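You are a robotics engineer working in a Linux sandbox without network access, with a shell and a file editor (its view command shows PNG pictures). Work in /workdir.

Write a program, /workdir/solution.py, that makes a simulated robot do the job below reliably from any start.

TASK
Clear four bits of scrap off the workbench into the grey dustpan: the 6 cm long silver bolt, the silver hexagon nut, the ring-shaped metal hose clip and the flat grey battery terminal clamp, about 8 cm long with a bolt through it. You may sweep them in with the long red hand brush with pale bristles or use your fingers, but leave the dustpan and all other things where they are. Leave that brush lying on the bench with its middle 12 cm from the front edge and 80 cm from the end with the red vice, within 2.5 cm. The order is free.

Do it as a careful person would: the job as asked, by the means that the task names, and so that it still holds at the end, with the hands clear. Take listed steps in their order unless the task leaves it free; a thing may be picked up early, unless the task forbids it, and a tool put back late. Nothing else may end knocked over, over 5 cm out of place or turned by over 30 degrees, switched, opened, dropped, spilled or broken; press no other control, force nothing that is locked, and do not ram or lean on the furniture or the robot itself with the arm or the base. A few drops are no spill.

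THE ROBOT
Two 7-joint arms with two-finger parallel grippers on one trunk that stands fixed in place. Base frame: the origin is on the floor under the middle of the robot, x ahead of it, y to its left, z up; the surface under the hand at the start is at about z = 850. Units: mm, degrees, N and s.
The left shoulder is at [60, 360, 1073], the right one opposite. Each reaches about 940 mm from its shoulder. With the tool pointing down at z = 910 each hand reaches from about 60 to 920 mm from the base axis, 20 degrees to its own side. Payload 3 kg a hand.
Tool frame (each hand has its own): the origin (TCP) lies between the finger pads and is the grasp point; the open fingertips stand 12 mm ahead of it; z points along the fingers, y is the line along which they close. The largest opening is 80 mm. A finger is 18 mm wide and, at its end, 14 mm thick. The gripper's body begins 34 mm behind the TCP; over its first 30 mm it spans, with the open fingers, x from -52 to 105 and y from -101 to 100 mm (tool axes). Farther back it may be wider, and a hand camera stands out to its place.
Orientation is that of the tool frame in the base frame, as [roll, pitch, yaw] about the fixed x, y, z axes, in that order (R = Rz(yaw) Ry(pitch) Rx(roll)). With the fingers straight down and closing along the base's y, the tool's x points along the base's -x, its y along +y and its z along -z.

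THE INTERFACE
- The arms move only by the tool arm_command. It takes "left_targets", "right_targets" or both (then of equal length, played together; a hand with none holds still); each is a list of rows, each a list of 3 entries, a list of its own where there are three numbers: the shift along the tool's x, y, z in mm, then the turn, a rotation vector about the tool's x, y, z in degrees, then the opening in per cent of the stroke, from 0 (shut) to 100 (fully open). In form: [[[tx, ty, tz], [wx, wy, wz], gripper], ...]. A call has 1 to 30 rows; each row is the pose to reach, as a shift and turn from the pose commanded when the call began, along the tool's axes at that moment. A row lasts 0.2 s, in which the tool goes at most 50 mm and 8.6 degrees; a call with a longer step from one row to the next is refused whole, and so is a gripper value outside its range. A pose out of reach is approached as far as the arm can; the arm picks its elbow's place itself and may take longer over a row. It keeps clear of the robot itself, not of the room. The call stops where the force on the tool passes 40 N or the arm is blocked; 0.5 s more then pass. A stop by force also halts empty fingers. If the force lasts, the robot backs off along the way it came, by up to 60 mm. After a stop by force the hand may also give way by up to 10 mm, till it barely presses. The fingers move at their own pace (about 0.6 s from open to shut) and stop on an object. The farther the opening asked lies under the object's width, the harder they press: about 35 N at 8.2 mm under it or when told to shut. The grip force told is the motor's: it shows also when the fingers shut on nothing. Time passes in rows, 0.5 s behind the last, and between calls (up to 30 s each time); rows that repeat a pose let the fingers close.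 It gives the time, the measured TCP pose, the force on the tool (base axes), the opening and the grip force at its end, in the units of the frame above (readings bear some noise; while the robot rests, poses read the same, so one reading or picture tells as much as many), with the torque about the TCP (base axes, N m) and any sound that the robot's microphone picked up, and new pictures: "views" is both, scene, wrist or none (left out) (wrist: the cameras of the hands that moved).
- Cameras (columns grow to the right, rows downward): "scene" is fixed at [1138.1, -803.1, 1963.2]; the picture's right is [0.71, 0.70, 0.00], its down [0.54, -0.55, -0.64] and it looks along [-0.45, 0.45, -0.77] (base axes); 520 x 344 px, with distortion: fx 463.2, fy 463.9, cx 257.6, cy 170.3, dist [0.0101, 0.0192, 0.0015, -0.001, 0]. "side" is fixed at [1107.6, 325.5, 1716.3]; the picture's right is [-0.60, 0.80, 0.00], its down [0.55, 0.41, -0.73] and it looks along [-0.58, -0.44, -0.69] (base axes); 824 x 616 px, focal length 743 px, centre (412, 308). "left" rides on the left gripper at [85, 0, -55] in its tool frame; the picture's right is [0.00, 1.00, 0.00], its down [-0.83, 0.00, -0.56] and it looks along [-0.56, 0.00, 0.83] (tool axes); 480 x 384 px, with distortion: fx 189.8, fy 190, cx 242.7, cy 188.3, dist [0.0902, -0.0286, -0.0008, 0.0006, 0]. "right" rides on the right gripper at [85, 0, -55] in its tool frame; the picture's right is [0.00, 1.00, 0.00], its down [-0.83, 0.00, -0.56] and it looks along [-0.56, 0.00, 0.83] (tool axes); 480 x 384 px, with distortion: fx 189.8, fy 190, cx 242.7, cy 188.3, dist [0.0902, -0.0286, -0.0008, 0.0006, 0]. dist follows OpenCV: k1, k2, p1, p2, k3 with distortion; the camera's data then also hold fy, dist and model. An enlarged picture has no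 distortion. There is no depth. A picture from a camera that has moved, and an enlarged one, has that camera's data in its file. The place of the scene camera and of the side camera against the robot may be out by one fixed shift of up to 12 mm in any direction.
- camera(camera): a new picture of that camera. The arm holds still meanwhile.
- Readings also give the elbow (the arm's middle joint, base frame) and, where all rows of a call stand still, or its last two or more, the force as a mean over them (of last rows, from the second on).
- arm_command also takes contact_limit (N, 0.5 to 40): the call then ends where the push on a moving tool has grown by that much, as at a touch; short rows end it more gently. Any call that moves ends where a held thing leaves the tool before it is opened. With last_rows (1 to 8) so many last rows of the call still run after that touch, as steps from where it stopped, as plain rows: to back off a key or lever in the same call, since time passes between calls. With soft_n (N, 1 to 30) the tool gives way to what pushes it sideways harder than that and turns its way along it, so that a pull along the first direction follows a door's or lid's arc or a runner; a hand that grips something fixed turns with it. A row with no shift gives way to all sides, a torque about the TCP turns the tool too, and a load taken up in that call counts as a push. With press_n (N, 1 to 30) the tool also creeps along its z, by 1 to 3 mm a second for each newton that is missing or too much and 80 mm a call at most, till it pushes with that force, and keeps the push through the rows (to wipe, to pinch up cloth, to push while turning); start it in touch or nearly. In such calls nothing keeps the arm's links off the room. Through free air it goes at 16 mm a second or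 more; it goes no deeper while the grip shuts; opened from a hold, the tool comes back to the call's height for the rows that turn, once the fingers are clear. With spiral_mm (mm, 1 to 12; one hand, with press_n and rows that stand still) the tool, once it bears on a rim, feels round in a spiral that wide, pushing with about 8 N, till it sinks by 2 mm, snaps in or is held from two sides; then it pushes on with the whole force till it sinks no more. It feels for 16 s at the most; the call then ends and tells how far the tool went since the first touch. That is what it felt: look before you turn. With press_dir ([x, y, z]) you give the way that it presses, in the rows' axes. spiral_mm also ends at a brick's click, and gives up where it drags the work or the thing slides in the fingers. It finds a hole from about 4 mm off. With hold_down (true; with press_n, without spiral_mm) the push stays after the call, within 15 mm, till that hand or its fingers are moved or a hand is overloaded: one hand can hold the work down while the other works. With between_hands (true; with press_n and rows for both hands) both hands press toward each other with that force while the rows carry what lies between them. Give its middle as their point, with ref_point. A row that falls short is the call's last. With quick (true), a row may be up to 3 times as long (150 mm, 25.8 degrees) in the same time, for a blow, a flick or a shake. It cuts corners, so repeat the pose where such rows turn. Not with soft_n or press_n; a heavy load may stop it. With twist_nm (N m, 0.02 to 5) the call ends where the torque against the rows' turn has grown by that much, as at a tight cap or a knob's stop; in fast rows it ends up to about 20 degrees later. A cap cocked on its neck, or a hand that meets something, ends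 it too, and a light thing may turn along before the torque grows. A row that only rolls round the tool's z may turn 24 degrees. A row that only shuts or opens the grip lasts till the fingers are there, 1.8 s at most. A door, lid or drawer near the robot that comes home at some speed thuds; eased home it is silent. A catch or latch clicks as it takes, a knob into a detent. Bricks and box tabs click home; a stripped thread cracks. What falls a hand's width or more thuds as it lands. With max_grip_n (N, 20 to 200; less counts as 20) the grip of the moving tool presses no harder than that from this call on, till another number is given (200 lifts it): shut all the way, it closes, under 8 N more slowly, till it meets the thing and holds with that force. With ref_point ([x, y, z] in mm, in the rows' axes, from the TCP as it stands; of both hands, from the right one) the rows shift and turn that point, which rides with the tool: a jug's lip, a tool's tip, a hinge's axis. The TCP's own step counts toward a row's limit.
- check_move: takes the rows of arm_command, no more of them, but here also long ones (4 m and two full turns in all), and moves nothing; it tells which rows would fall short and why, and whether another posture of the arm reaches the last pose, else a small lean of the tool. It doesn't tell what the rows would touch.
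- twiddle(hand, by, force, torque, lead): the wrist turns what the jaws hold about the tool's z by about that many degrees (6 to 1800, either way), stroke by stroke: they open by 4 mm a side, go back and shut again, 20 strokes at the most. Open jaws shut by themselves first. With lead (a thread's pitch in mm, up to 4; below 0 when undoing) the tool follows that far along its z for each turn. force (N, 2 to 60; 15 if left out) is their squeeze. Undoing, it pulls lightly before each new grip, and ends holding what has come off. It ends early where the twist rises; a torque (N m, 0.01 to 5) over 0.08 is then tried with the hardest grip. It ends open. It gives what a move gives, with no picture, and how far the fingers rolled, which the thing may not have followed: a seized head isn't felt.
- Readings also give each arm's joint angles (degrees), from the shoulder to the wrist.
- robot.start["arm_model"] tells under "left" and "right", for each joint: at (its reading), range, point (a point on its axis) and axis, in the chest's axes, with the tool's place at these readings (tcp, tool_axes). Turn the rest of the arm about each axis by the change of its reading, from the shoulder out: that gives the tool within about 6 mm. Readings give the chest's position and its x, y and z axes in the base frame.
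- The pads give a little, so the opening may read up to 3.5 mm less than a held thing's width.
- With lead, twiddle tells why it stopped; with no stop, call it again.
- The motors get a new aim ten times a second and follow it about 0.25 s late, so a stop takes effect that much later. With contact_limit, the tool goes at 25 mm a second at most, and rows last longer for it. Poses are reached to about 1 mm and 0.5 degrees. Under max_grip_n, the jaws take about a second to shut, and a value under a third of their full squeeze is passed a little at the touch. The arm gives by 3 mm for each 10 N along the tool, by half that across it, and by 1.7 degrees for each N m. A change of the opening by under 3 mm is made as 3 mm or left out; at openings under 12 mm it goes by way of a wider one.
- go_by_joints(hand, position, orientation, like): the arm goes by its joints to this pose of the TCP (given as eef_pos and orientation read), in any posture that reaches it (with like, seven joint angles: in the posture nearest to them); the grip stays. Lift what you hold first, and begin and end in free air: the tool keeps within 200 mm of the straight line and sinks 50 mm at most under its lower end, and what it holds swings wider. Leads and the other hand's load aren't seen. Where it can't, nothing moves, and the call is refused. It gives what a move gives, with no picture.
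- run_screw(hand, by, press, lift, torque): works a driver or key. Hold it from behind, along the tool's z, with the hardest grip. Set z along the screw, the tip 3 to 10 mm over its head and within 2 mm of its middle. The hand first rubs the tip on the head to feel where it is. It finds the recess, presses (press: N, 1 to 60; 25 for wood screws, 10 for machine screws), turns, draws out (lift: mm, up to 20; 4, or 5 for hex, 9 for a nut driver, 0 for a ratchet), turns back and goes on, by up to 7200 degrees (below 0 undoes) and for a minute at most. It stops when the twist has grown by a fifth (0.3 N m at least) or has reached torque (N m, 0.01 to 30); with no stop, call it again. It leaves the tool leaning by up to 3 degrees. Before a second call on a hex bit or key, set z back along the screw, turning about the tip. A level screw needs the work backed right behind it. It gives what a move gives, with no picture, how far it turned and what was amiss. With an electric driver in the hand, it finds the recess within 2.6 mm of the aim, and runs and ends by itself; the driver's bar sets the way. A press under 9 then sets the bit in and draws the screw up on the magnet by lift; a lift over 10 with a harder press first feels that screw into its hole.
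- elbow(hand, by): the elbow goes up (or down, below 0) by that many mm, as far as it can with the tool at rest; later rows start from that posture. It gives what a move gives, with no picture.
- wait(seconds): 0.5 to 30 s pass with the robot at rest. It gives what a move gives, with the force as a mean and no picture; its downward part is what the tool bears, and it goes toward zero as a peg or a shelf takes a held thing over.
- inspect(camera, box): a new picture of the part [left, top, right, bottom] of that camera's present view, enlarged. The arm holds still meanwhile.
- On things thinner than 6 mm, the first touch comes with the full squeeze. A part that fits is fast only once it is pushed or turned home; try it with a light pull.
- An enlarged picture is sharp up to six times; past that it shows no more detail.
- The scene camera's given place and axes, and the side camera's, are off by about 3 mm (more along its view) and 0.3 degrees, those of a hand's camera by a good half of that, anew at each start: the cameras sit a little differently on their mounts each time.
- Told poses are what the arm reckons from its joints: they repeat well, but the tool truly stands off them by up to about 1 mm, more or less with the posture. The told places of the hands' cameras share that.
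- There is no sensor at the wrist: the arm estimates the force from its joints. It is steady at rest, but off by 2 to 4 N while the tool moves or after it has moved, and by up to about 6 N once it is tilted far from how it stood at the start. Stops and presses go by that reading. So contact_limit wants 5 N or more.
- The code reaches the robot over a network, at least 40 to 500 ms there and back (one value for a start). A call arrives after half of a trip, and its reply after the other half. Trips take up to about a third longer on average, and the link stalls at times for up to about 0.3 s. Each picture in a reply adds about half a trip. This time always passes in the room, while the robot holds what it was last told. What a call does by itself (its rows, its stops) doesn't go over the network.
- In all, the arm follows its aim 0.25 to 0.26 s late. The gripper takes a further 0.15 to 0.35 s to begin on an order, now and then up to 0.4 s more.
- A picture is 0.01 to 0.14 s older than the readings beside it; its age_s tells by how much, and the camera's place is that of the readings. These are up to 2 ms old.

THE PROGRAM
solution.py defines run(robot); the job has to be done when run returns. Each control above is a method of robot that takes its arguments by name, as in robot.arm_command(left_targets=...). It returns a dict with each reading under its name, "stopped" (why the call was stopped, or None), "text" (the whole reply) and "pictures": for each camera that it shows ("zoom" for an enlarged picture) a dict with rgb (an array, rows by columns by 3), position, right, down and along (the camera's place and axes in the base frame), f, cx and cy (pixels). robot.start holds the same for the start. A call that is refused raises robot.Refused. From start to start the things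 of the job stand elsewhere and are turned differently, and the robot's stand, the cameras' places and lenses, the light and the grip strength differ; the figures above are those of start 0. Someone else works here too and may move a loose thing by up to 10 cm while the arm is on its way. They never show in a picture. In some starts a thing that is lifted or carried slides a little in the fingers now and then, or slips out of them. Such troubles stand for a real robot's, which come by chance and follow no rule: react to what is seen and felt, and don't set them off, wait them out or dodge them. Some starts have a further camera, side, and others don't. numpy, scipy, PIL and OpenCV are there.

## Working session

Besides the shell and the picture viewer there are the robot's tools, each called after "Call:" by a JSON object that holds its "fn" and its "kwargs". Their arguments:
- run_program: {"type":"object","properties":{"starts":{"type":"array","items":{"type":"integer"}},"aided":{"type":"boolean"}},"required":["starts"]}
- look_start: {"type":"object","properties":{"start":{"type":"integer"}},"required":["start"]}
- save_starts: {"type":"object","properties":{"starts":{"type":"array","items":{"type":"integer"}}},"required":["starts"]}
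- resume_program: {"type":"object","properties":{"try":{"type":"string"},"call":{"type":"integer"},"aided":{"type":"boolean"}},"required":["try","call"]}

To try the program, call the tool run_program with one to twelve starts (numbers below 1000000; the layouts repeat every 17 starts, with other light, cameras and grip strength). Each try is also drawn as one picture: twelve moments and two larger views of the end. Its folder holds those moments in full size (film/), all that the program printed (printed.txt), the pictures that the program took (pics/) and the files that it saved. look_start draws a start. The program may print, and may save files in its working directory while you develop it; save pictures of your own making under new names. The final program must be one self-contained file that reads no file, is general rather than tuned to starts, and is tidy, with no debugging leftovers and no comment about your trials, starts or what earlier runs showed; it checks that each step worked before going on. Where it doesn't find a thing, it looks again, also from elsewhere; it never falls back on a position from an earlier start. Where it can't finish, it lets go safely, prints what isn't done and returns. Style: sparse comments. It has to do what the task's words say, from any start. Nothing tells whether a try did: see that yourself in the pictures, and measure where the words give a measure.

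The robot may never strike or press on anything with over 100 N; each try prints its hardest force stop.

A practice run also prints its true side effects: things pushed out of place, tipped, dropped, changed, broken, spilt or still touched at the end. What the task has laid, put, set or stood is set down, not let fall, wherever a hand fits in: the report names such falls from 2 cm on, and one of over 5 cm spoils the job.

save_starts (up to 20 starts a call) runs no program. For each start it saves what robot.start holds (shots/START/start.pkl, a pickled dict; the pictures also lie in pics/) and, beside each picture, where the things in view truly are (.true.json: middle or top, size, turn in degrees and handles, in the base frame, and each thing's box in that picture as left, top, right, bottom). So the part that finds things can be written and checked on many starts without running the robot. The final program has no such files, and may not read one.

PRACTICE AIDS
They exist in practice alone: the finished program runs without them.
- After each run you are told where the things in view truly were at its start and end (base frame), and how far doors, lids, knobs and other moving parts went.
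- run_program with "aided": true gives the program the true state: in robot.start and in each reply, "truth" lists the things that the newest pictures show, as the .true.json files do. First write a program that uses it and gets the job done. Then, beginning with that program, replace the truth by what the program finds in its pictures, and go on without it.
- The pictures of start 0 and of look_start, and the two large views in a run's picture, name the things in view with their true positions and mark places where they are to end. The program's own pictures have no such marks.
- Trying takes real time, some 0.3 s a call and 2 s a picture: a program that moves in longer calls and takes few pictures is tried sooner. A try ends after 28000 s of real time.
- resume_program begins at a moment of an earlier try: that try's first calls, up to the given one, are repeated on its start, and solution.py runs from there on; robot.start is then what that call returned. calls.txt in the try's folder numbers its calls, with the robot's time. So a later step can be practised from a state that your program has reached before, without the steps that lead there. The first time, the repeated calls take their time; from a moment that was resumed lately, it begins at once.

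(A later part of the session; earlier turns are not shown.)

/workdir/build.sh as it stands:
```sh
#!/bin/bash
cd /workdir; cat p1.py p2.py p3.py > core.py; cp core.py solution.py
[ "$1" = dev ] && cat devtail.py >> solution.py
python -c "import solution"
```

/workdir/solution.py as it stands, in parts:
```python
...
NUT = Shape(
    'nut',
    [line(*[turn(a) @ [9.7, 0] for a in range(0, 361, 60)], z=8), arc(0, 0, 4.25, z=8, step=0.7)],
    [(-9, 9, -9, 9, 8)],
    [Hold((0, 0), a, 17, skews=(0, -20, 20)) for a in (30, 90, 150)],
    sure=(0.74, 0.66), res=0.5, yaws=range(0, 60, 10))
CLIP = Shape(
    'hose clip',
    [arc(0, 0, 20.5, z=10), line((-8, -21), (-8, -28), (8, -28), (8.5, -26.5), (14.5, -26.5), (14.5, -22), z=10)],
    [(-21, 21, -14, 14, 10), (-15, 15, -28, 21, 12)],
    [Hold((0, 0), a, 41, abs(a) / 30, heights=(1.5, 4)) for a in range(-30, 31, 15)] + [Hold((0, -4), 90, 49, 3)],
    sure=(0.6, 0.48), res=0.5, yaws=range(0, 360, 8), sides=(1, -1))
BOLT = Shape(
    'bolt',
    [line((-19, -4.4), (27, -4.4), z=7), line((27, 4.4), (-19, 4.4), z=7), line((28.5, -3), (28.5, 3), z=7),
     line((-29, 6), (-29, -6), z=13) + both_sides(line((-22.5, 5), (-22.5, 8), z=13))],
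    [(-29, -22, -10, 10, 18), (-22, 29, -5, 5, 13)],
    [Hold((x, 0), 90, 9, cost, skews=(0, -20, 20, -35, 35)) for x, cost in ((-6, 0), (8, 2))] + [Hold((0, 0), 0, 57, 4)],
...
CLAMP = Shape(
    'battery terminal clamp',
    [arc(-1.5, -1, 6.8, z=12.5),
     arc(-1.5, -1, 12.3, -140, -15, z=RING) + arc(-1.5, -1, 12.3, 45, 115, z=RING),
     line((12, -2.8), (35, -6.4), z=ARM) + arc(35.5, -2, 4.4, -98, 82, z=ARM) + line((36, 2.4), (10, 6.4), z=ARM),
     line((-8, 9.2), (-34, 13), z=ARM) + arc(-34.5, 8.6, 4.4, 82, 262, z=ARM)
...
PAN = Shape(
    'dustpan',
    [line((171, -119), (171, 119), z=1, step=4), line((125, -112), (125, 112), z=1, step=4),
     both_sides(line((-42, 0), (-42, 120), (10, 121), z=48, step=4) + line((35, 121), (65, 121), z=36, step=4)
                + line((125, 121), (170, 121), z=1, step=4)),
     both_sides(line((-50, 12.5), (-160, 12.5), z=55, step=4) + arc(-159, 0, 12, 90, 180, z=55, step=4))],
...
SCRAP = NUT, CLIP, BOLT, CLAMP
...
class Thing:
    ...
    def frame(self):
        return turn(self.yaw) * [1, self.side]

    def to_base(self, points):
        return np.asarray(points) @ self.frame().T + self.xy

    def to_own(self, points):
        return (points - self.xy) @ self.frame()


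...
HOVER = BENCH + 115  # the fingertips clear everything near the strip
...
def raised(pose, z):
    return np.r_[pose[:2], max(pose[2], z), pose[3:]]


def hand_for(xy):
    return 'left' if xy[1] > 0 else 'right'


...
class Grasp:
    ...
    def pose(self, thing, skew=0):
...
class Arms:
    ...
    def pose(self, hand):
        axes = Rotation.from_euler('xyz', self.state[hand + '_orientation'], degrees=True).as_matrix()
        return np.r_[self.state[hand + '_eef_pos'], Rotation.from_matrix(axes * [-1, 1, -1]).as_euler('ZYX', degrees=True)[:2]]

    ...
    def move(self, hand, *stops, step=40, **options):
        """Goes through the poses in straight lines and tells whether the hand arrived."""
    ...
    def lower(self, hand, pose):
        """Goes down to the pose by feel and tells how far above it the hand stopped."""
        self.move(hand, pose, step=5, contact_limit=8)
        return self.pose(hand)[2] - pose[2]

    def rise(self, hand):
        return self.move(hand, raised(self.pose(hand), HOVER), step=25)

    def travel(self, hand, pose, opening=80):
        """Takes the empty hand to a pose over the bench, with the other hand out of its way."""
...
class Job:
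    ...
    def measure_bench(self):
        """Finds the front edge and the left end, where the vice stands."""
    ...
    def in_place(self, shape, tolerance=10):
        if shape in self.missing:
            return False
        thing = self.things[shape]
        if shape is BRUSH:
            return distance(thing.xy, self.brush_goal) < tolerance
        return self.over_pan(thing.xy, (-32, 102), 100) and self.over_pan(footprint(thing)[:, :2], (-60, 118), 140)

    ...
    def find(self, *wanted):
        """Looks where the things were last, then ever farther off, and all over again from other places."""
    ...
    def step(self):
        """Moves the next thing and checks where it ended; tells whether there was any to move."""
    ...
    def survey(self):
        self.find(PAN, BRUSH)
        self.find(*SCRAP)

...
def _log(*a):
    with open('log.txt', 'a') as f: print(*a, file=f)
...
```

View /workdir/pics/plan.png

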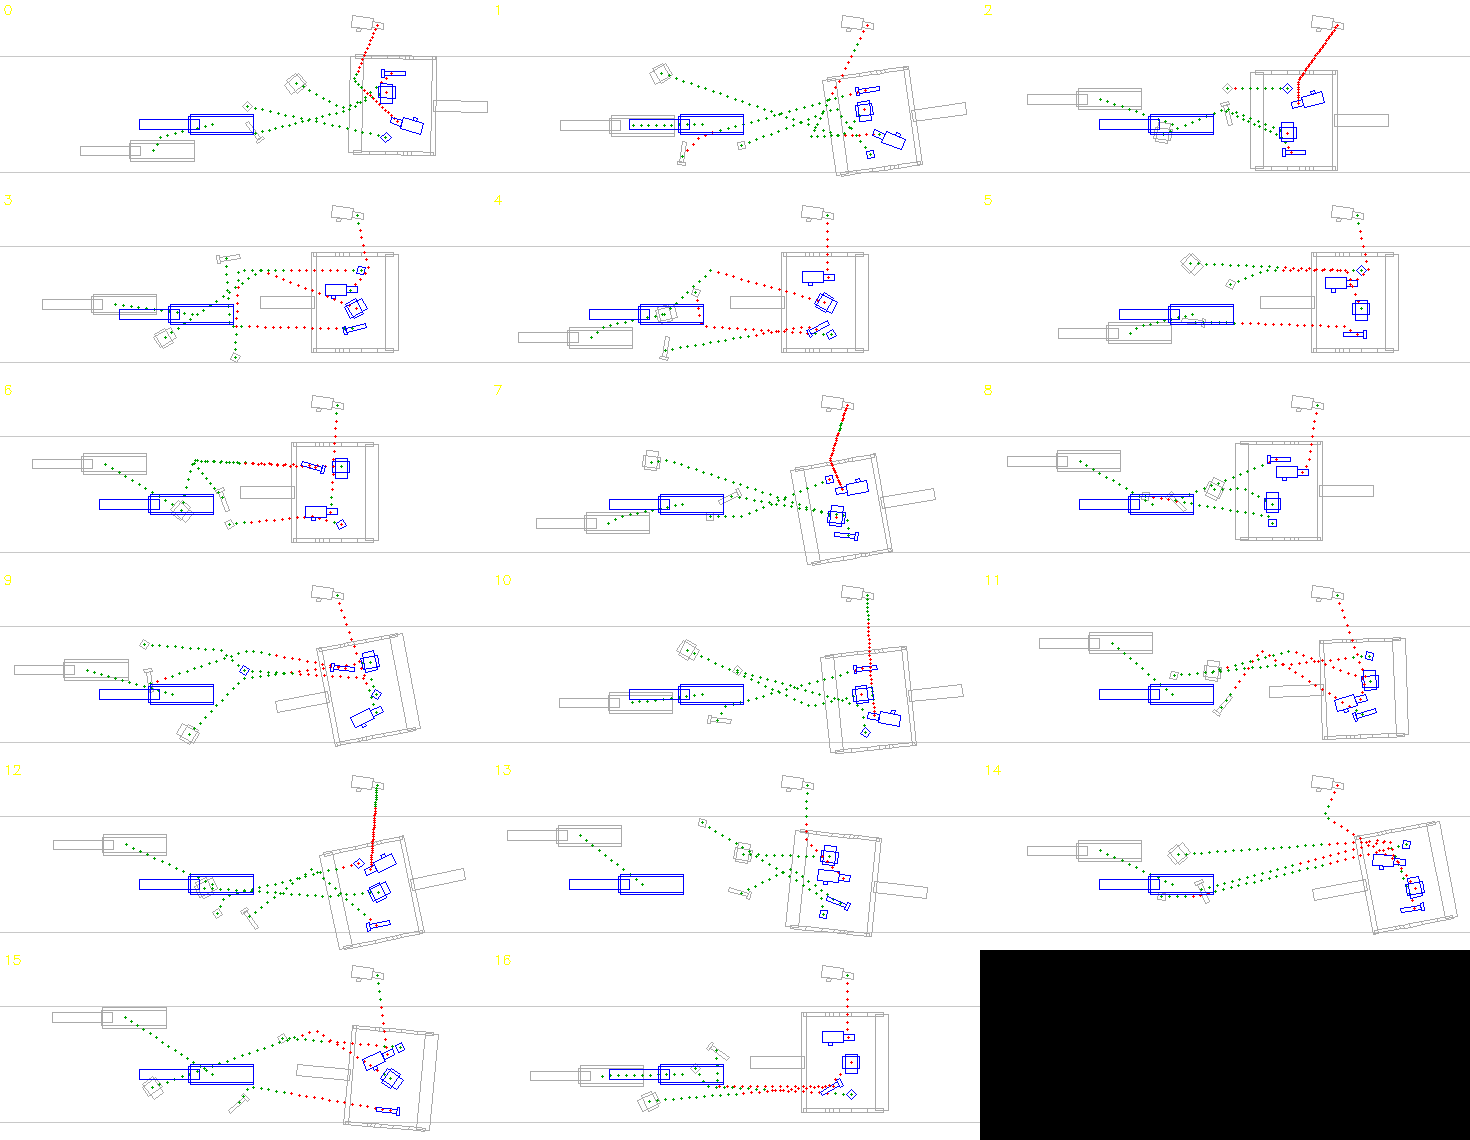

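```bash
cd /workdir && cat ev_events.py; for r in 008 009 010 011 012; do python ev_events.py $r | cut -c1-210; done
```

```text
import sys,glob,re
# every truth change that is not a plain carry: slips and moves by someone else
for d in sorted(sum([glob.glob(f'runs/{r}_start*') for r in sys.argv[1:]],[])):
    L=open(d+'/log.txt').read().split('\n'); cur=None
    for i,l in enumerate(L):
        if l.startswith('SHIFT'): cur=l[6:].split(' cost')[0]
        if 'left the tool' in l or 'PICKFAIL' in l or ('TRUTH' in l and (cur is None or cur not in l)):
            ctx=[x for x in L[max(0,i-5):i+1] if 'TRUTH' in x][-1:] if 'TRUTH' not in l else [l]
            print(d[5:],cur,'|','slip '+re.search(r'\[.*?\]',l)[0] if 'left the tool' in l else 'FAIL' if 'FAIL' in l else 'other',*[re.sub(r'\.0|TRUTH| +(?= )','',c) for c in ctx])
008_start0 hose clip | other   bolt [646, -430, 853, 43, 871] -> [644, -436, 853, 43, 871] tilt 0
008_start0 hose clip | other   nut [574, -447, 853, 179, 862] -> [573, -454, 853, 179, 862] tilt 0
008_start0 hose clip | other   battery terminal clamp [684, -475, 853, -154, 867] -> [683, -481, 853, -154, 867] tilt 0
008_start0 hose clip | other   dustpan [627, -485, 850, 89, 913] -> [626, -491, 850, 89, 913] tilt 0
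008_start0 hose clip | other   bolt [644, -437, 853, 44, 871] -> [647, -434, 853, 42, 871] tilt 0
008_start0 hose clip | other   nut [572, -455, 853, 180, 862] -> [575, -451, 853, 178, 862] tilt 0
008_start0 hose clip | other   dustpan [626, -493, 850, 90, 913] -> [628, -489, 850, 88, 913] tilt 0
008_start0 hose clip | other   nut [575, -451, 853, 178, 862] -> [573, -456, 853, 179, 862] tilt 0
008_start0 hose clip | other   dustpan [628, -489, 850, 88, 913] -> [627, -492, 850, 89, 913] tilt 0
008_start0 hose clip | other   bolt [645, -436, 853, 43, 871] -> [648, -434, 853, 42, 871] tilt 0
008_start0 hose clip | other   nut [575, -453, 853, 179, 862] -> [573, -457, 853, 180, 862] tilt 0
008_start0 hose clip | other   dustpan [629, -489, 850, 88, 913] -> [628, -492, 850, 89, 913] tilt 0
008_start0 hose clip | other   battery terminal clamp [685, -481, 853, -154, 867] -> [687, -478, 853, -155, 867] tilt 0
008_start0 hose clip | other   dustpan [628, -492, 850, 89, 913] -> [629, -489, 850, 89, 913] tilt 0
008_start0 hose clip | other   bolt [648, -434, 853, 43, 871] -> [645, -438, 853, 44, 871] tilt 0
008_start0 hose clip | other   nut [575, -455, 853, 179, 862] -> [573, -460, 853, -179, 862] tilt 0
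008_start0 hose clip | other   battery terminal clamp [687, -478, 853, -155, 867] -> [685, -481, 853, -154, 867] tilt 0
008_start0 hose clip | other   dustpan [629, -489, 850, 89, 913] -> [628, -493, 850, 90, 913] tilt 0
008_start0 hose clip | other   nut [574, -459, 853, -180, 862] -> [575, -456, 853, 180, 862] tilt 0
008_start0 hose clip | other   battery terminal clamp [686, -481, 853, -154, 867] -> [688, -478, 853, -155, 867] tilt 0
008_start0 hose clip | other   bolt [648, -435, 853, 43, 871] -> [646, -439, 853, 44, 871] tilt 0
008_start0 hose clip | other   nut [575, -456, 853, 180, 862] -> [573, -461, 853, -180, 862] tilt 0
008_start0 hose clip | other   battery terminal clamp [688, -478, 853, -155, 867] -> [686, -482, 853, -155, 867] tilt 0
008_start0 hose clip | other   dustpan [630, -490, 850, 89, 913] -> [629, -494, 850, 90, 913] tilt 0
008_start0 hose clip | other   bolt [646, -439, 853, 44, 871] -> [648, -436, 853, 42, 871] tilt 0
008_start0 hose clip | other   nut [573, -461, 853, -180, 862] -> [574, -457, 853, 179, 862] tilt 0
008_start0 hose clip | other   battery terminal clamp [686, -482, 853, -155, 867] -> [687, -479, 853, -156, 867] tilt 0
008_start0 hose clip | other   dustpan [629, -494, 850, 90, 913] -> [628, -490, 850, 88, 914] tilt 0
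008_start0 hose clip | other   bolt [648, -436, 853, 42, 871] -> [646, -439, 853, 43, 871] tilt 0
008_start0 hose clip | other   nut [574, -457, 853, 179, 862] -> [573, -462, 853, 180, 862] tilt 0
008_start0 hose clip | other   battery terminal clamp [687, -479, 853, -156, 867] -> [686, -482, 853, -155, 867] tilt 0
008_start0 hose clip | other   dustpan [628, -490, 850, 88, 913] -> [627, -494, 850, 89, 913] tilt 0
008_start0 hose clip | other   bolt [647, -439, 853, 43, 871] -> [649, -435, 854, 42, 871] tilt 0
008_start0 hose clip | other   nut [573, -462, 853, 180, 862] -> [575, -456, 854, 179, 862] tilt 0
008_start0 hose clip | other   battery terminal clamp [686, -482, 853, -155, 867] -> [687, -478, 853, -157, 867] tilt 0
008_start0 hose clip | other   dustpan [628, -494, 850, 89, 913] -> [628, -489, 850, 87, 914] tilt 0
008_start0 hose clip | other   bolt [649, -435, 853, 42, 871] -> [646, -440, 853, 42, 871] tilt 0
008_start0 hose clip | other   nut [575, -456, 853, 179, 862] -> [573, -461, 853, 179, 862] tilt 0
008_start0 hose clip | other   battery terminal clamp [687, -478, 853, -157, 867] -> [685, -483, 853, -156, 867] tilt 0
008_start0 hose clip | other   dustpan [628, -489, 850, 87, 913] -> [626, -494, 850, 88, 913] tilt 0
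008_start0 hose clip | other   dustpan [626, -494, 850, 88, 913] -> [627, -491, 850, 87, 913] tilt 0
008_start0 hose clip | other   bolt [647, -438, 853, 42, 871] -> [645, -442, 853, 42, 871] tilt 0
008_start0 hose clip | other   nut [573, -459, 853, 179, 862] -> [572, -465, 853, 180, 862] tilt 0
008_start0 hose clip | other   battery terminal clamp [686, -481, 853, -157, 867] -> [685, -484, 853, -156, 867] tilt 0
008_start0 hose clip | other   dustpan [627, -491, 850, 87, 913] -> [626, -496, 850, 88, 913] tilt 0
008_start0 hose clip | other   bolt [646, -441, 853, 42, 871] -> [645, -444, 853, 43, 871] tilt 0
008_start0 hose clip | other   nut [572, -463, 853, 179, 862] -> [571, -467, 853, 180, 862] tilt 0
008_start0 hose clip | other   battery terminal clamp [685, -483, 853, -157, 867] -> [685, -486, 853, -156, 867] tilt 0
008_start0 hose clip | other   dustpan [626, -493, 850, 87, 913] -> [626, -498, 850, 88, 913] tilt 0
008_start0 hose clip | other   dustpan [626, -498, 850, 88, 913] -> [626, -495, 850, 88, 913] tilt 0
008_start0 hose clip | other   nut [572, -465, 853, 180, 862] -> [571, -468, 853, -180, 862] tilt 0
008_start0 hose clip | other   dustpan [626, -495, 850, 88, 913] -> [626, -498, 850, 88, 913] tilt 0
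008_start0 hose clip | other   bolt [645, -445, 853, 43, 871] -> [648, -441, 853, 42, 871] tilt 0
008_start0 hose clip | other   nut [572, -468, 853, -180, 862] -> [573, -465, 853, 180, 862] tilt 0
008_start0 hose clip | other   battery terminal clamp [685, -486, 853, -156, 867] -> [687, -483, 853, -156, 867] tilt 0
008_start0 hose clip | other   dustpan [626, -498, 850, 88, 913] -> [628, -495, 850, 88, 913] tilt 0
008_start0 hose clip | other   bolt [648, -441, 853, 42, 871] -> [646, -445, 853, 42, 871] tilt 0
008_start0 hose clip | other   nut [573, -465, 853, 180, 862] -> [572, -469, 853, -180, 862] tilt 0
008_start0 hose clip | other   battery terminal clamp [687, -483, 853, -156, 867] -> [685, -487, 853, -156, 867] tilt 0
008_start0 hose clip | other   dustpan [628, -495, 850, 88, 913] -> [626, -500, 850, 88, 913] tilt 0
008_start0 hose clip | other   nut [572, -469, 853, -180, 862] -> [572, -468, 854, 180, 862] tilt 0
008_start0 hose clip | other   bolt [648, -443, 853, 42, 871] -> [646, -447, 853, 43, 871] tilt 0
008_start0 hose clip | other   nut [573, -466, 853, 180, 862] -> [572, -472, 853, -179, 862] tilt 0
008_start0 hose clip | other   battery terminal clamp [687, -485, 853, -157, 867] -> [686, -488, 853, -156, 867] tilt 0
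008_start0 hose clip | other   dustpan [628, -497, 850, 88, 913] -> [627, -502, 850, 89, 913] tilt 0
008_start0 hose clip | other   bolt [647, -448, 853, 42, 871] -> [646, -452, 853, 43, 871] tilt 0
008_start0 hose clip | other   nut [573, -472, 853, -180, 862] -> [572, -477, 853, -179, 862] tilt 0
008_start0 hose clip | other   battery terminal clamp [687, -489, 853, -157, 867] -> [686, -493, 853, -156, 867] tilt 0
008_start0 hose clip | other   dustpan [628, -502, 850, 88, 913] -> [627, -507, 850, 89, 913] tilt 0
009_start1 battery terminal clamp | slip [776, -379, 933]   battery terminal clamp [781, -358, 853, -100, 866] -> [808, -388, 853, -51, 866] tilt 0
009_start1 battery terminal clamp | FAIL
009_start1 battery terminal clamp | FAIL
009_start3 hose clip | slip [498, 36, 881]   hose clip [421, 151, 879, 32, 891] -> [463, 84, 850, 29, 862] tilt 0
009_start8 battery terminal clamp | FAIL
009_start8 battery terminal clamp | FAIL
010_start1 None | other   brush [529, 242, 850, -90, 928] -> [528, 242, 858, -90, 936] tilt 0
010_start1 None | other   brush [528, 242, 858, -90, 936] -> [499, 242, 857, -90, 935] tilt 0
010_start1 None | other   brush [499, 242, 857, -90, 935] -> [499, 241, 850, -90, 928] tilt 0
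010_start1 None | other   brush [499, 241, 850, -90, 928] -> [598, 240, 833, -90, 928] tilt 177
010_start1 None | other   hose clip [658, 132, 850, -149, 862] -> [669, 201, 850, -172, 862] tilt 0
010_start1 None | other   brush [598, 240, 833, -90, 928] -> [565, 240, 834, -90, 933] tilt 164
010_start1 None | other   brush [565, 240, 834, -90, 933] -> [572, 239, 833, -91, 928] tilt 177
010_start12 None | other   brush [678, 286, 850, -90, 928] -> [678, 286, 857, -90, 935] tilt 0
010_start12 None | other   brush [678, 286, 857, -90, 935] -> [648, 285, 857, -90, 935] tilt 1
010_start12 None | other   brush [648, 285, 856, -90, 935] -> [648, 286, 850, -90, 928] tilt 0
010_start12 None | other   brush [649, 286, 850, -90, 928] -> [548, 284, 833, -88, 928] tilt 177
010_start12 None | other   brush [548, 284, 833, -88, 928] -> [580, 286, 833, -84, 928] tilt 177
010_start14 None | other   brush [613, 300, 850, -90, 928] -> [613, 300, 855, -90, 934] tilt 0
010_start14 None | other   brush [613, 300, 855, -90, 934] -> [583, 300, 857, -90, 936] tilt 0
010_start14 None | other   brush [583, 300, 857, -90, 936] -> [583, 300, 850, -90, 929] tilt 0
010_start14 None | other   brush [583, 300, 850, -90, 928] -> [481, 298, 833, -89, 928] tilt 177
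010_start14 None | other   brush [481, 298, 833, -89, 928] -> [514, 299, 834, -88, 932] tilt 169
010_start14 None | other   brush [514, 299, 834, -88, 932] -> [508, 299, 833, -88, 928] tilt 177
010_start4 None | other   brush [473, 347, 850, -90, 928] -> [474, 348, 856, -90, 934] tilt 1
010_start4 None | other   brush [474, 348, 857, -90, 935] -> [444, 345, 856, -90, 936] tilt 0
010_start4 None | other   brush [444, 345, 856, -90, 936] -> [443, 347, 850, -90, 929] tilt 1
010_start4 None | other   brush [443, 347, 850, -90, 928] -> [543, 345, 833, -89, 928] tilt 177
010_start4 None | other   brush [543, 345, 833, -89, 928] -> [575, 347, 833, -84, 928] tilt 177
010_start7 None | other   brush [484, 304, 850, -90, 928] -> [484, 304, 856, -90, 934] tilt 0
010_start7 None | other   brush [484, 304, 856, -90, 934] -> [455, 303, 857, -90, 935] tilt 0
010_start7 None | other   brush [454, 303, 858, -90, 935] -> [455, 303, 850, -90, 928] tilt 0
010_start7 None | other   brush [455, 303, 850, -90, 928] -> [556, 302, 833, -92, 928] tilt 177
010_start7 None | other   brush [556, 302, 833, -92, 928] -> [565, 302, 833, -93, 930] tilt 173
010_start7 None | other   brush [565, 302, 833, -93, 930] -> [562, 302, 833, -93, 928] tilt 177
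010_start9 None | other   brush [640, 383, 850, -90, 928] -> [639, 383, 854, -90, 934] tilt 0
010_start9 None | other   brush [639, 383, 856, -90, 935] -> [610, 382, 857, -90, 937] tilt 1
010_start9 None | other   brush [610, 382, 858, -90, 937] -> [610, 382, 850, -91, 930] tilt 1
010_start9 None | other   brush [611, 382, 850, -90, 928] -> [512, 382, 833, -90, 928] tilt 177
010_start9 None | other   brush [512, 382, 833, -90, 928] -> [548, 382, 834, -92, 933] tilt 161
010_start9 None | other   brush [548, 382, 834, -92, 933] -> [538, 382, 833, -91, 928] tilt 177
011_start12 None | other   brush [679, 286, 850, -90, 928] -> [577, 284, 833, -88, 928] tilt 177
011_start12 bolt | FAIL   bolt [494, -65, 850, -144, 867] -> [519, 4, 850, -144, 867] tilt 0
011_start12 brush | FAIL
011_start12 brush | FAIL
011_start12 brush | FAIL
011_start12 brush | FAIL
011_start12 brush | FAIL
011_start12 brush | FAIL
011_start12 brush | FAIL
011_start12 brush | FAIL
011_start12 brush | FAIL
011_start12 brush | FAIL
011_start12 brush | FAIL
011_start12 brush | FAIL
011_start12 brush | FAIL
011_start12 brush | FAIL
011_start12 brush | FAIL
011_start12 brush | FAIL
011_start12 brush | FAIL
011_start12 brush | FAIL
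011_start12 brush | FAIL
011_start12 brush | FAIL
011_start12 brush | FAIL
011_start12 brush | FAIL
011_start12 brush | FAIL
011_start12 brush | FAIL
011_start12 brush | FAIL
011_start8 None | other   brush [638, 351, 850, -90, 928] -> [534, 348, 833, -88, 928] tilt 177
011_start8 nut | FAIL   nut [551, 147, 850, 173, 858] -> [632, 193, 850, 172, 858] tilt 0
011_start8 brush | FAIL
011_start8 brush | FAIL
011_start8 brush | FAIL
011_start8 brush | FAIL
011_start8 brush | FAIL
011_start8 brush | FAIL
011_start8 brush | FAIL
011_start8 brush | FAIL
011_start8 brush | FAIL
011_start8 brush | FAIL
011_start8 brush | FAIL
011_start8 brush | FAIL
011_start8 brush | FAIL
011_start8 brush | FAIL
011_start8 brush | FAIL
011_start8 brush | FAIL
011_start8 brush | FAIL
011_start8 brush | FAIL
011_start8 brush | FAIL
011_start8 brush | FAIL
011_start8 brush | FAIL
011_start8 brush | FAIL
011_start8 brush | FAIL
011_start8 brush | FAIL
011_start8 brush | FAIL
012_start11 hose clip | other   dustpan [493, -335, 850, -88, 913] -> [493, -338, 850, -88, 913] tilt 0
012_start13 nut | slip [635, -56, 879]   nut [684, 29, 863, -11, 872] -> [666, -9, 850, -11, 858] tilt 0
012_start2 bolt | slip [563, -58, 880]   bolt [557, -59, 850, -167, 867] -> [559, -68, 845, -167, 872] tilt 60
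012_start2 bolt | slip [617, -216, 884]   bolt [559, -69, 862, -168, 888] -> [609, -207, 849, -102, 876] tilt 60
012_start4 bolt | FAIL   bolt [446, 122, 850, -10, 867] -> [470, 190, 850, 4, 867] tilt 0
012_start5 bolt | FAIL   bolt [512, 28, 850, 82, 867] -> [548, -25, 850, 71, 867] tilt 0
012_start6 nut | other   bolt [491, 2, 850, -160, 867] -> [445, 50, 850, -159, 867] tilt 0
```

```bash
cd /workdir && cat > exp4.py <<'EOF'
def _drag(self, shape, by, top, point=(0, 0), press=6):
    a = self.arms; t = self.things[shape]; hand = hand_for(t.xy)
    p = np.r_[t.to_base(point), t.base + top + 12, 0, 0]
    a.travel(hand, raised(p, HOVER), 0)
    _log('DRAG', shape.name, by, 'above', a.lower(hand, p - [0, 0, 3, 0, 0]))
    here = a.pose(hand)
    a.move(hand, here + [*by, 0, 0, 0], step=8, press_n=press)
    a.rise(hand); self.find(shape)
def work(self):
    self.measure_bench(); self.survey()
    def way(s): return (50 if self.things[s].xy[0] < self.front + 150 else -50, 0)
    _drag(self, NUT, way(NUT), 8); _drag(self, NUT, way(NUT), 8, (8, 0))
    _drag(self, BOLT, self.things[BOLT].frame() @ [0, 50], 10); _drag(self, BOLT, self.things[BOLT].frame() @ [40, 0], 10)
    _drag(self, CLIP, way(CLIP), 10, (0, 20))
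    _drag(self, CLAMP, (-50, 0), 12.5, (20, -2))
    self.step(); self.step()
    for s in SCRAP:
        if self.in_place(s):
            pan = self.things[PAN]
            _drag(self, s, pan.frame() @ [0, -30 * np.sign(pan.to_own(self.things[s].xy)[1])], 11)
Job.work = work
EOF
./build.sh dev && cat exp4.py >> solution.py
```

```text
(no output)
```

Call:
{"fn": "run_program", "kwargs": {"starts": [8], "aided": true}}

```text
start 8: the program ran to its end; ended at 361 s after 138 calls; force stops 1, the hardest at 40 N; side effects: none; picture: runs/014_start8/film.png
truly, at the start (base frame, mm): bolt middle [535.0, 69.0, 859.0], turned -134.0 degrees; dustpan top [563.0, -212.0, 855.0], turned 90.0 degrees; nut middle [551.0, 147.0, 854.0], turned 173.0 degrees; hose clip middle [570.0, -27.0, 856.0], turned 65.0 degrees; battery terminal clamp middle [782.0, -258.0, 859.0], turned -98.0 degrees; hand brush middle [638.0, 351.0, 889.0], turned -90.0 degrees; dustpan middle [563.0, -250.0, 882.0], turned 90.0 degrees; cover bolt middle [720.0, 186.0, 884.0], turned -90.0 degrees; small washer middle [724.0, 310.0, 853.0], turned -90.0 degrees; plastic tag middle [731.0, -119.0, 851.0], turned -90.0 degrees; round cream release button middle [824.0, -236.0, 900.0], slid to -0.0 (shut 0.0, open 4.0); black card end middle [765.0, 318.0, 853.0], turned to 0.0 degrees (shut 0.0, open 150.0); terminal clamp bolt middle [781.0, -238.0, 861.0], turned to -0.0 degrees (shut 0.0, open 720.0); cover bolt middle [809.0, 275.0, 884.0], turned -90.0 degrees; red box flap middle [777.0, -240.0, 851.0], turned -90.0 degrees; pressure plate middle [836.0, -61.0, 894.0], turned -90.0 degrees
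truly, at the end (base frame, mm): bolt middle [511.0, -186.0, 862.0], turned -87.0 degrees; dustpan top [563.0, -212.0, 855.0], turned 90.0 degrees; nut middle [554.0, 144.0, 854.0], turned 172.0 degrees; hose clip middle [652.0, 15.0, 856.0], turned 98.0 degrees; battery terminal clamp middle [595.0, -224.0, 860.0], turned 102.0 degrees; hand brush middle [638.0, 351.0, 889.0], turned -90.0 degrees; spare purple pack release button middle [753.0, -502.0, 892.0], slid to -0.0 (shut 0.0, open 3.0); parts scale tare button middle [739.0, 570.0, 869.0], slid to -0.0 (shut 0.0, open 2.0)
truly, parts that move: round cream release button slides from 0 (shut) to 4 (open) mm: -0 at the start, -0 to -0 on the way, -0 at the end; black card end turns from 0 (shut) to 150 (open) degrees: 0 at the start, 0 to 0 on the way, 0 at the end; terminal clamp bolt turns from 0 (shut) to 720 (open) degrees: -0 at the start, -0 to 15.2 on the way, 15.2 at the end; purple battery pack release button slides from 0 (shut) to 3 (open) mm: -0 at the start, -0 to -0 on the way, -0 at the end; spare purple pack release button slides from 0 (shut) to 3 (open) mm: -0 at the start, -0 to -0 on the way, -0 at the end; parts scale tare button slides from 0 (shut) to 2 (open) mm: -0 at the start, -0 to -0 on the way, -0 at the end; vice jaw slides from 0 (shut) to 80 (open) mm: 0 at the start, 0 to 0 on the way, 0 at the end; vice screw bar turns from 0 (shut) to 200 (open) degrees: 0 at the start, 0 to 0 on the way, 0 at the end
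Not done: the nut is not in the dustpan; the hose clip is not in the dustpan; the brush is not at its place
```

```bash
cd /workdir && grep -v "^ *look" runs/014_start8/log.txt | grep -A5 -B1 DRAG | grep -vE "find|^--" | cut -c1-230 | sed 's/\.0\b//g; s/stopped in row.*changed by as much.*/touch/; s/\[-*180, [-0-9]*, -*180\]//'
```

```text
    100.2 l 20 g [550, 147, 871]  w 0 17.2 F [-0.6, -0.6, -0.4] STOP touch
DRAG nut (50, 0) above 3.6000000000000227
      TRUTH nut [551, 147, 850, 173, 858] -> [592, 146, 850, 175, 858] tilt 1
    102.4 l 7  [600, 147, 870]  w 0 17.1 F [-3.9, -1.2, 6.3]  
    104.1 l 4  [600, 147, 963]  w 0 17.3 F [-1.2, -0.2, 0.7]  
    106.3 l 6  [618, 147, 1115]  w 79.9 0.1 F [2.5, 0, -0.2]  
    114.2 l 20 g [599, 146, 870]  w 0 17 F [-3, -0.5, -0.5] STOP touch
DRAG nut (-50, 0) above 3.1000000000000227
      TRUTH nut [592, 146, 850, 175, 858] -> [555, 144, 850, 172, 858] tilt 0
    116.6 l 7  [550, 147, 870]  w 0 17.8 F [2.6, -2.1, 7.5]  
    118.2 l 4  [549, 147, 962]  w 0 17.2 F [-1, -1.2, -0.6]  
    120.4 l 7  [659, 146, 1115]  w 79.7 0.1 F [-0.7, -1.6, -1.7]  
    128.4 l 19 g [534, 68, 875]  w 0 17.4 F [-1.7, -1.8, 0.3] STOP touch
DRAG bolt [ 37.05633995 -33.56825389] above 5.899999999999977
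      TRUTH bolt [535, 69, 850, -134, 867] -> [556, 54, 845, -135, 872] tilt 60
    130.5 l 7  [558, 46, 875]  w 4.9 0.1 F [-2.8, 1.3, 0.8] STOP stopped in row 7 (left hand): the force on the tool passed its limit at 40 N (the readings are from after the stop); the commanded pose is now the measu
    132.1 l 4  [558, 46, 964]  w 0 0 F [-1.2, -2, -0.8]  X ['stops so far: 1, the hardest at 40 N']
    134.2 l 6  [601, 69, 1115]  w 79.9 0 F [-0.5, -0.5, -0.2]  X ['stops so far: 1, the hardest at 40 N']
    142.1 l 20 g [553, 55, 875]  w 0 17 F [0.6, 0.2, -0.6] STOP touch
DRAG bolt [-29.05295964 -27.49410002] above 5.7000000000000455
      TRUTH bolt [556, 54, 845, -135, 872] -> [529, 27, 845, -135, 872] tilt 60
    144 l 5  [526, 27, 875]  w 0 17.3 F [0, 2.1, 6.2]  X ['stops so far: 1, the hardest at 40 N']
    145.7 l 4  [524, 27, 962]  w 0 17.5 F [-0.3, -2.3, -1.3]  X ['stops so far: 1, the hardest at 40 N']
    147.9 l 7  [621, 55, 1114]  w 79.4 0.1 F [0.4, -1.4, -0.5]  X ['stops so far: 1, the hardest at 40 N']
    161.7 r 20 g [548, -18, 869]  w 0 17.3 F [0.4, -1.8, 1.1]  X ['stops so far: 1, the hardest at 40 N']
DRAG hose clip (-50, 0) above -0.39999999999997726
    163.9 r 7  [500, -18, 862]  w 0 16.9 F [7.9, -3.1, 6.3]  X ['stops so far: 1, the hardest at 40 N']
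    165.8 r 5  [498, -20, 961]  w 0 17 F [1.2, -1.5, -0.3]  X ['stops so far: 1, the hardest at 40 N']
    168.2 r 8  [633, -26, 1115]  w 79.9 0.2 F [0.3, -0.9, 0.4]  X ['stops so far: 1, the hardest at 40 N']
    171 r 4  [656, -80, 1115]  w 79.9 0.1 F [0.4, -0.3, 0.7]  X ['stops so far: 1, the hardest at 40 N']
    202.1 r 19 g [778, -278, 878]  w 0 17.6 F [0.1, -2.5, 1.8] STOP touch
DRAG battery terminal clamp (-50, 0) above 3.5
      TRUTH battery terminal clamp [782, -258, 853, -98, 866] -> [736, -256, 850, -96, 863] tilt 0
    204.3 r 7  [727, -278, 875]  w 0 17 F [2, -0.9, 1.5]  X ['stops so far: 1, the hardest at 40 N']
    206 r 4  [727, -278, 964]  w 0 17.4 F [1.4, -1.5, -0.8]  X ['stops so far: 1, the hardest at 40 N']
    208.3 r 7  [770, -272, 1136]  w 79.9 0.1 F [-0.1, -0.4, -0.5]  X ['stops so far: 1, the hardest at 40 N']
    336.2 r 19 g [482, -189, 879]  w 0 17.3 F [1.7, -0.2, 1.8] STOP touch
DRAG bolt [29.99997664 -0.03743791] above 5.399999999999977
      TRUTH bolt [483, -187, 848, -87, 876] -> [511, -186, 848, -87, 876] tilt 60
    337.8 r 4  [511, -188, 879]  w 0 17.2 F [-1.6, -2, 5.6]  X ['stops so far: 1, the hardest at 40 N']
    339.5 r 4  [511, -189, 963]  w 0 17.5 F [1.8, -1.1, 0]  X ['stops so far: 1, the hardest at 40 N']
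    341.6 r 6  [548, -189, 1115]  w 79.9 0.1 F [0.5, -1.3, 0.9]  X ['stops so far: 1, the hardest at 40 N']
    349.4 r 19 g [625, -225, 880]  w 0 14.7 F [1.4, -0.9, 0.9] STOP touch
DRAG battery terminal clamp [-29.99997664   0.03743791] above 6.7000000000000455
      TRUTH battery terminal clamp [626, -224, 853, 102, 867] -> [596, -224, 853, 102, 867] tilt 0
    351 r 4  [595, -224, 879]  w 0 14.7 F [3.6, -0.1, 4.5]  X ['stops so far: 1, the hardest at 40 N']
    352.7 r 4  [594, -225, 963]  w 0 13.5 F [1, -1.1, -0.1]  X ['stops so far: 1, the hardest at 40 N']
    355 r 7  [691, -224, 1114]  w 79.9 0.1 F [1.1, -0.4, 1.1]  X ['stops so far: 1, the hardest at 40 N']
```

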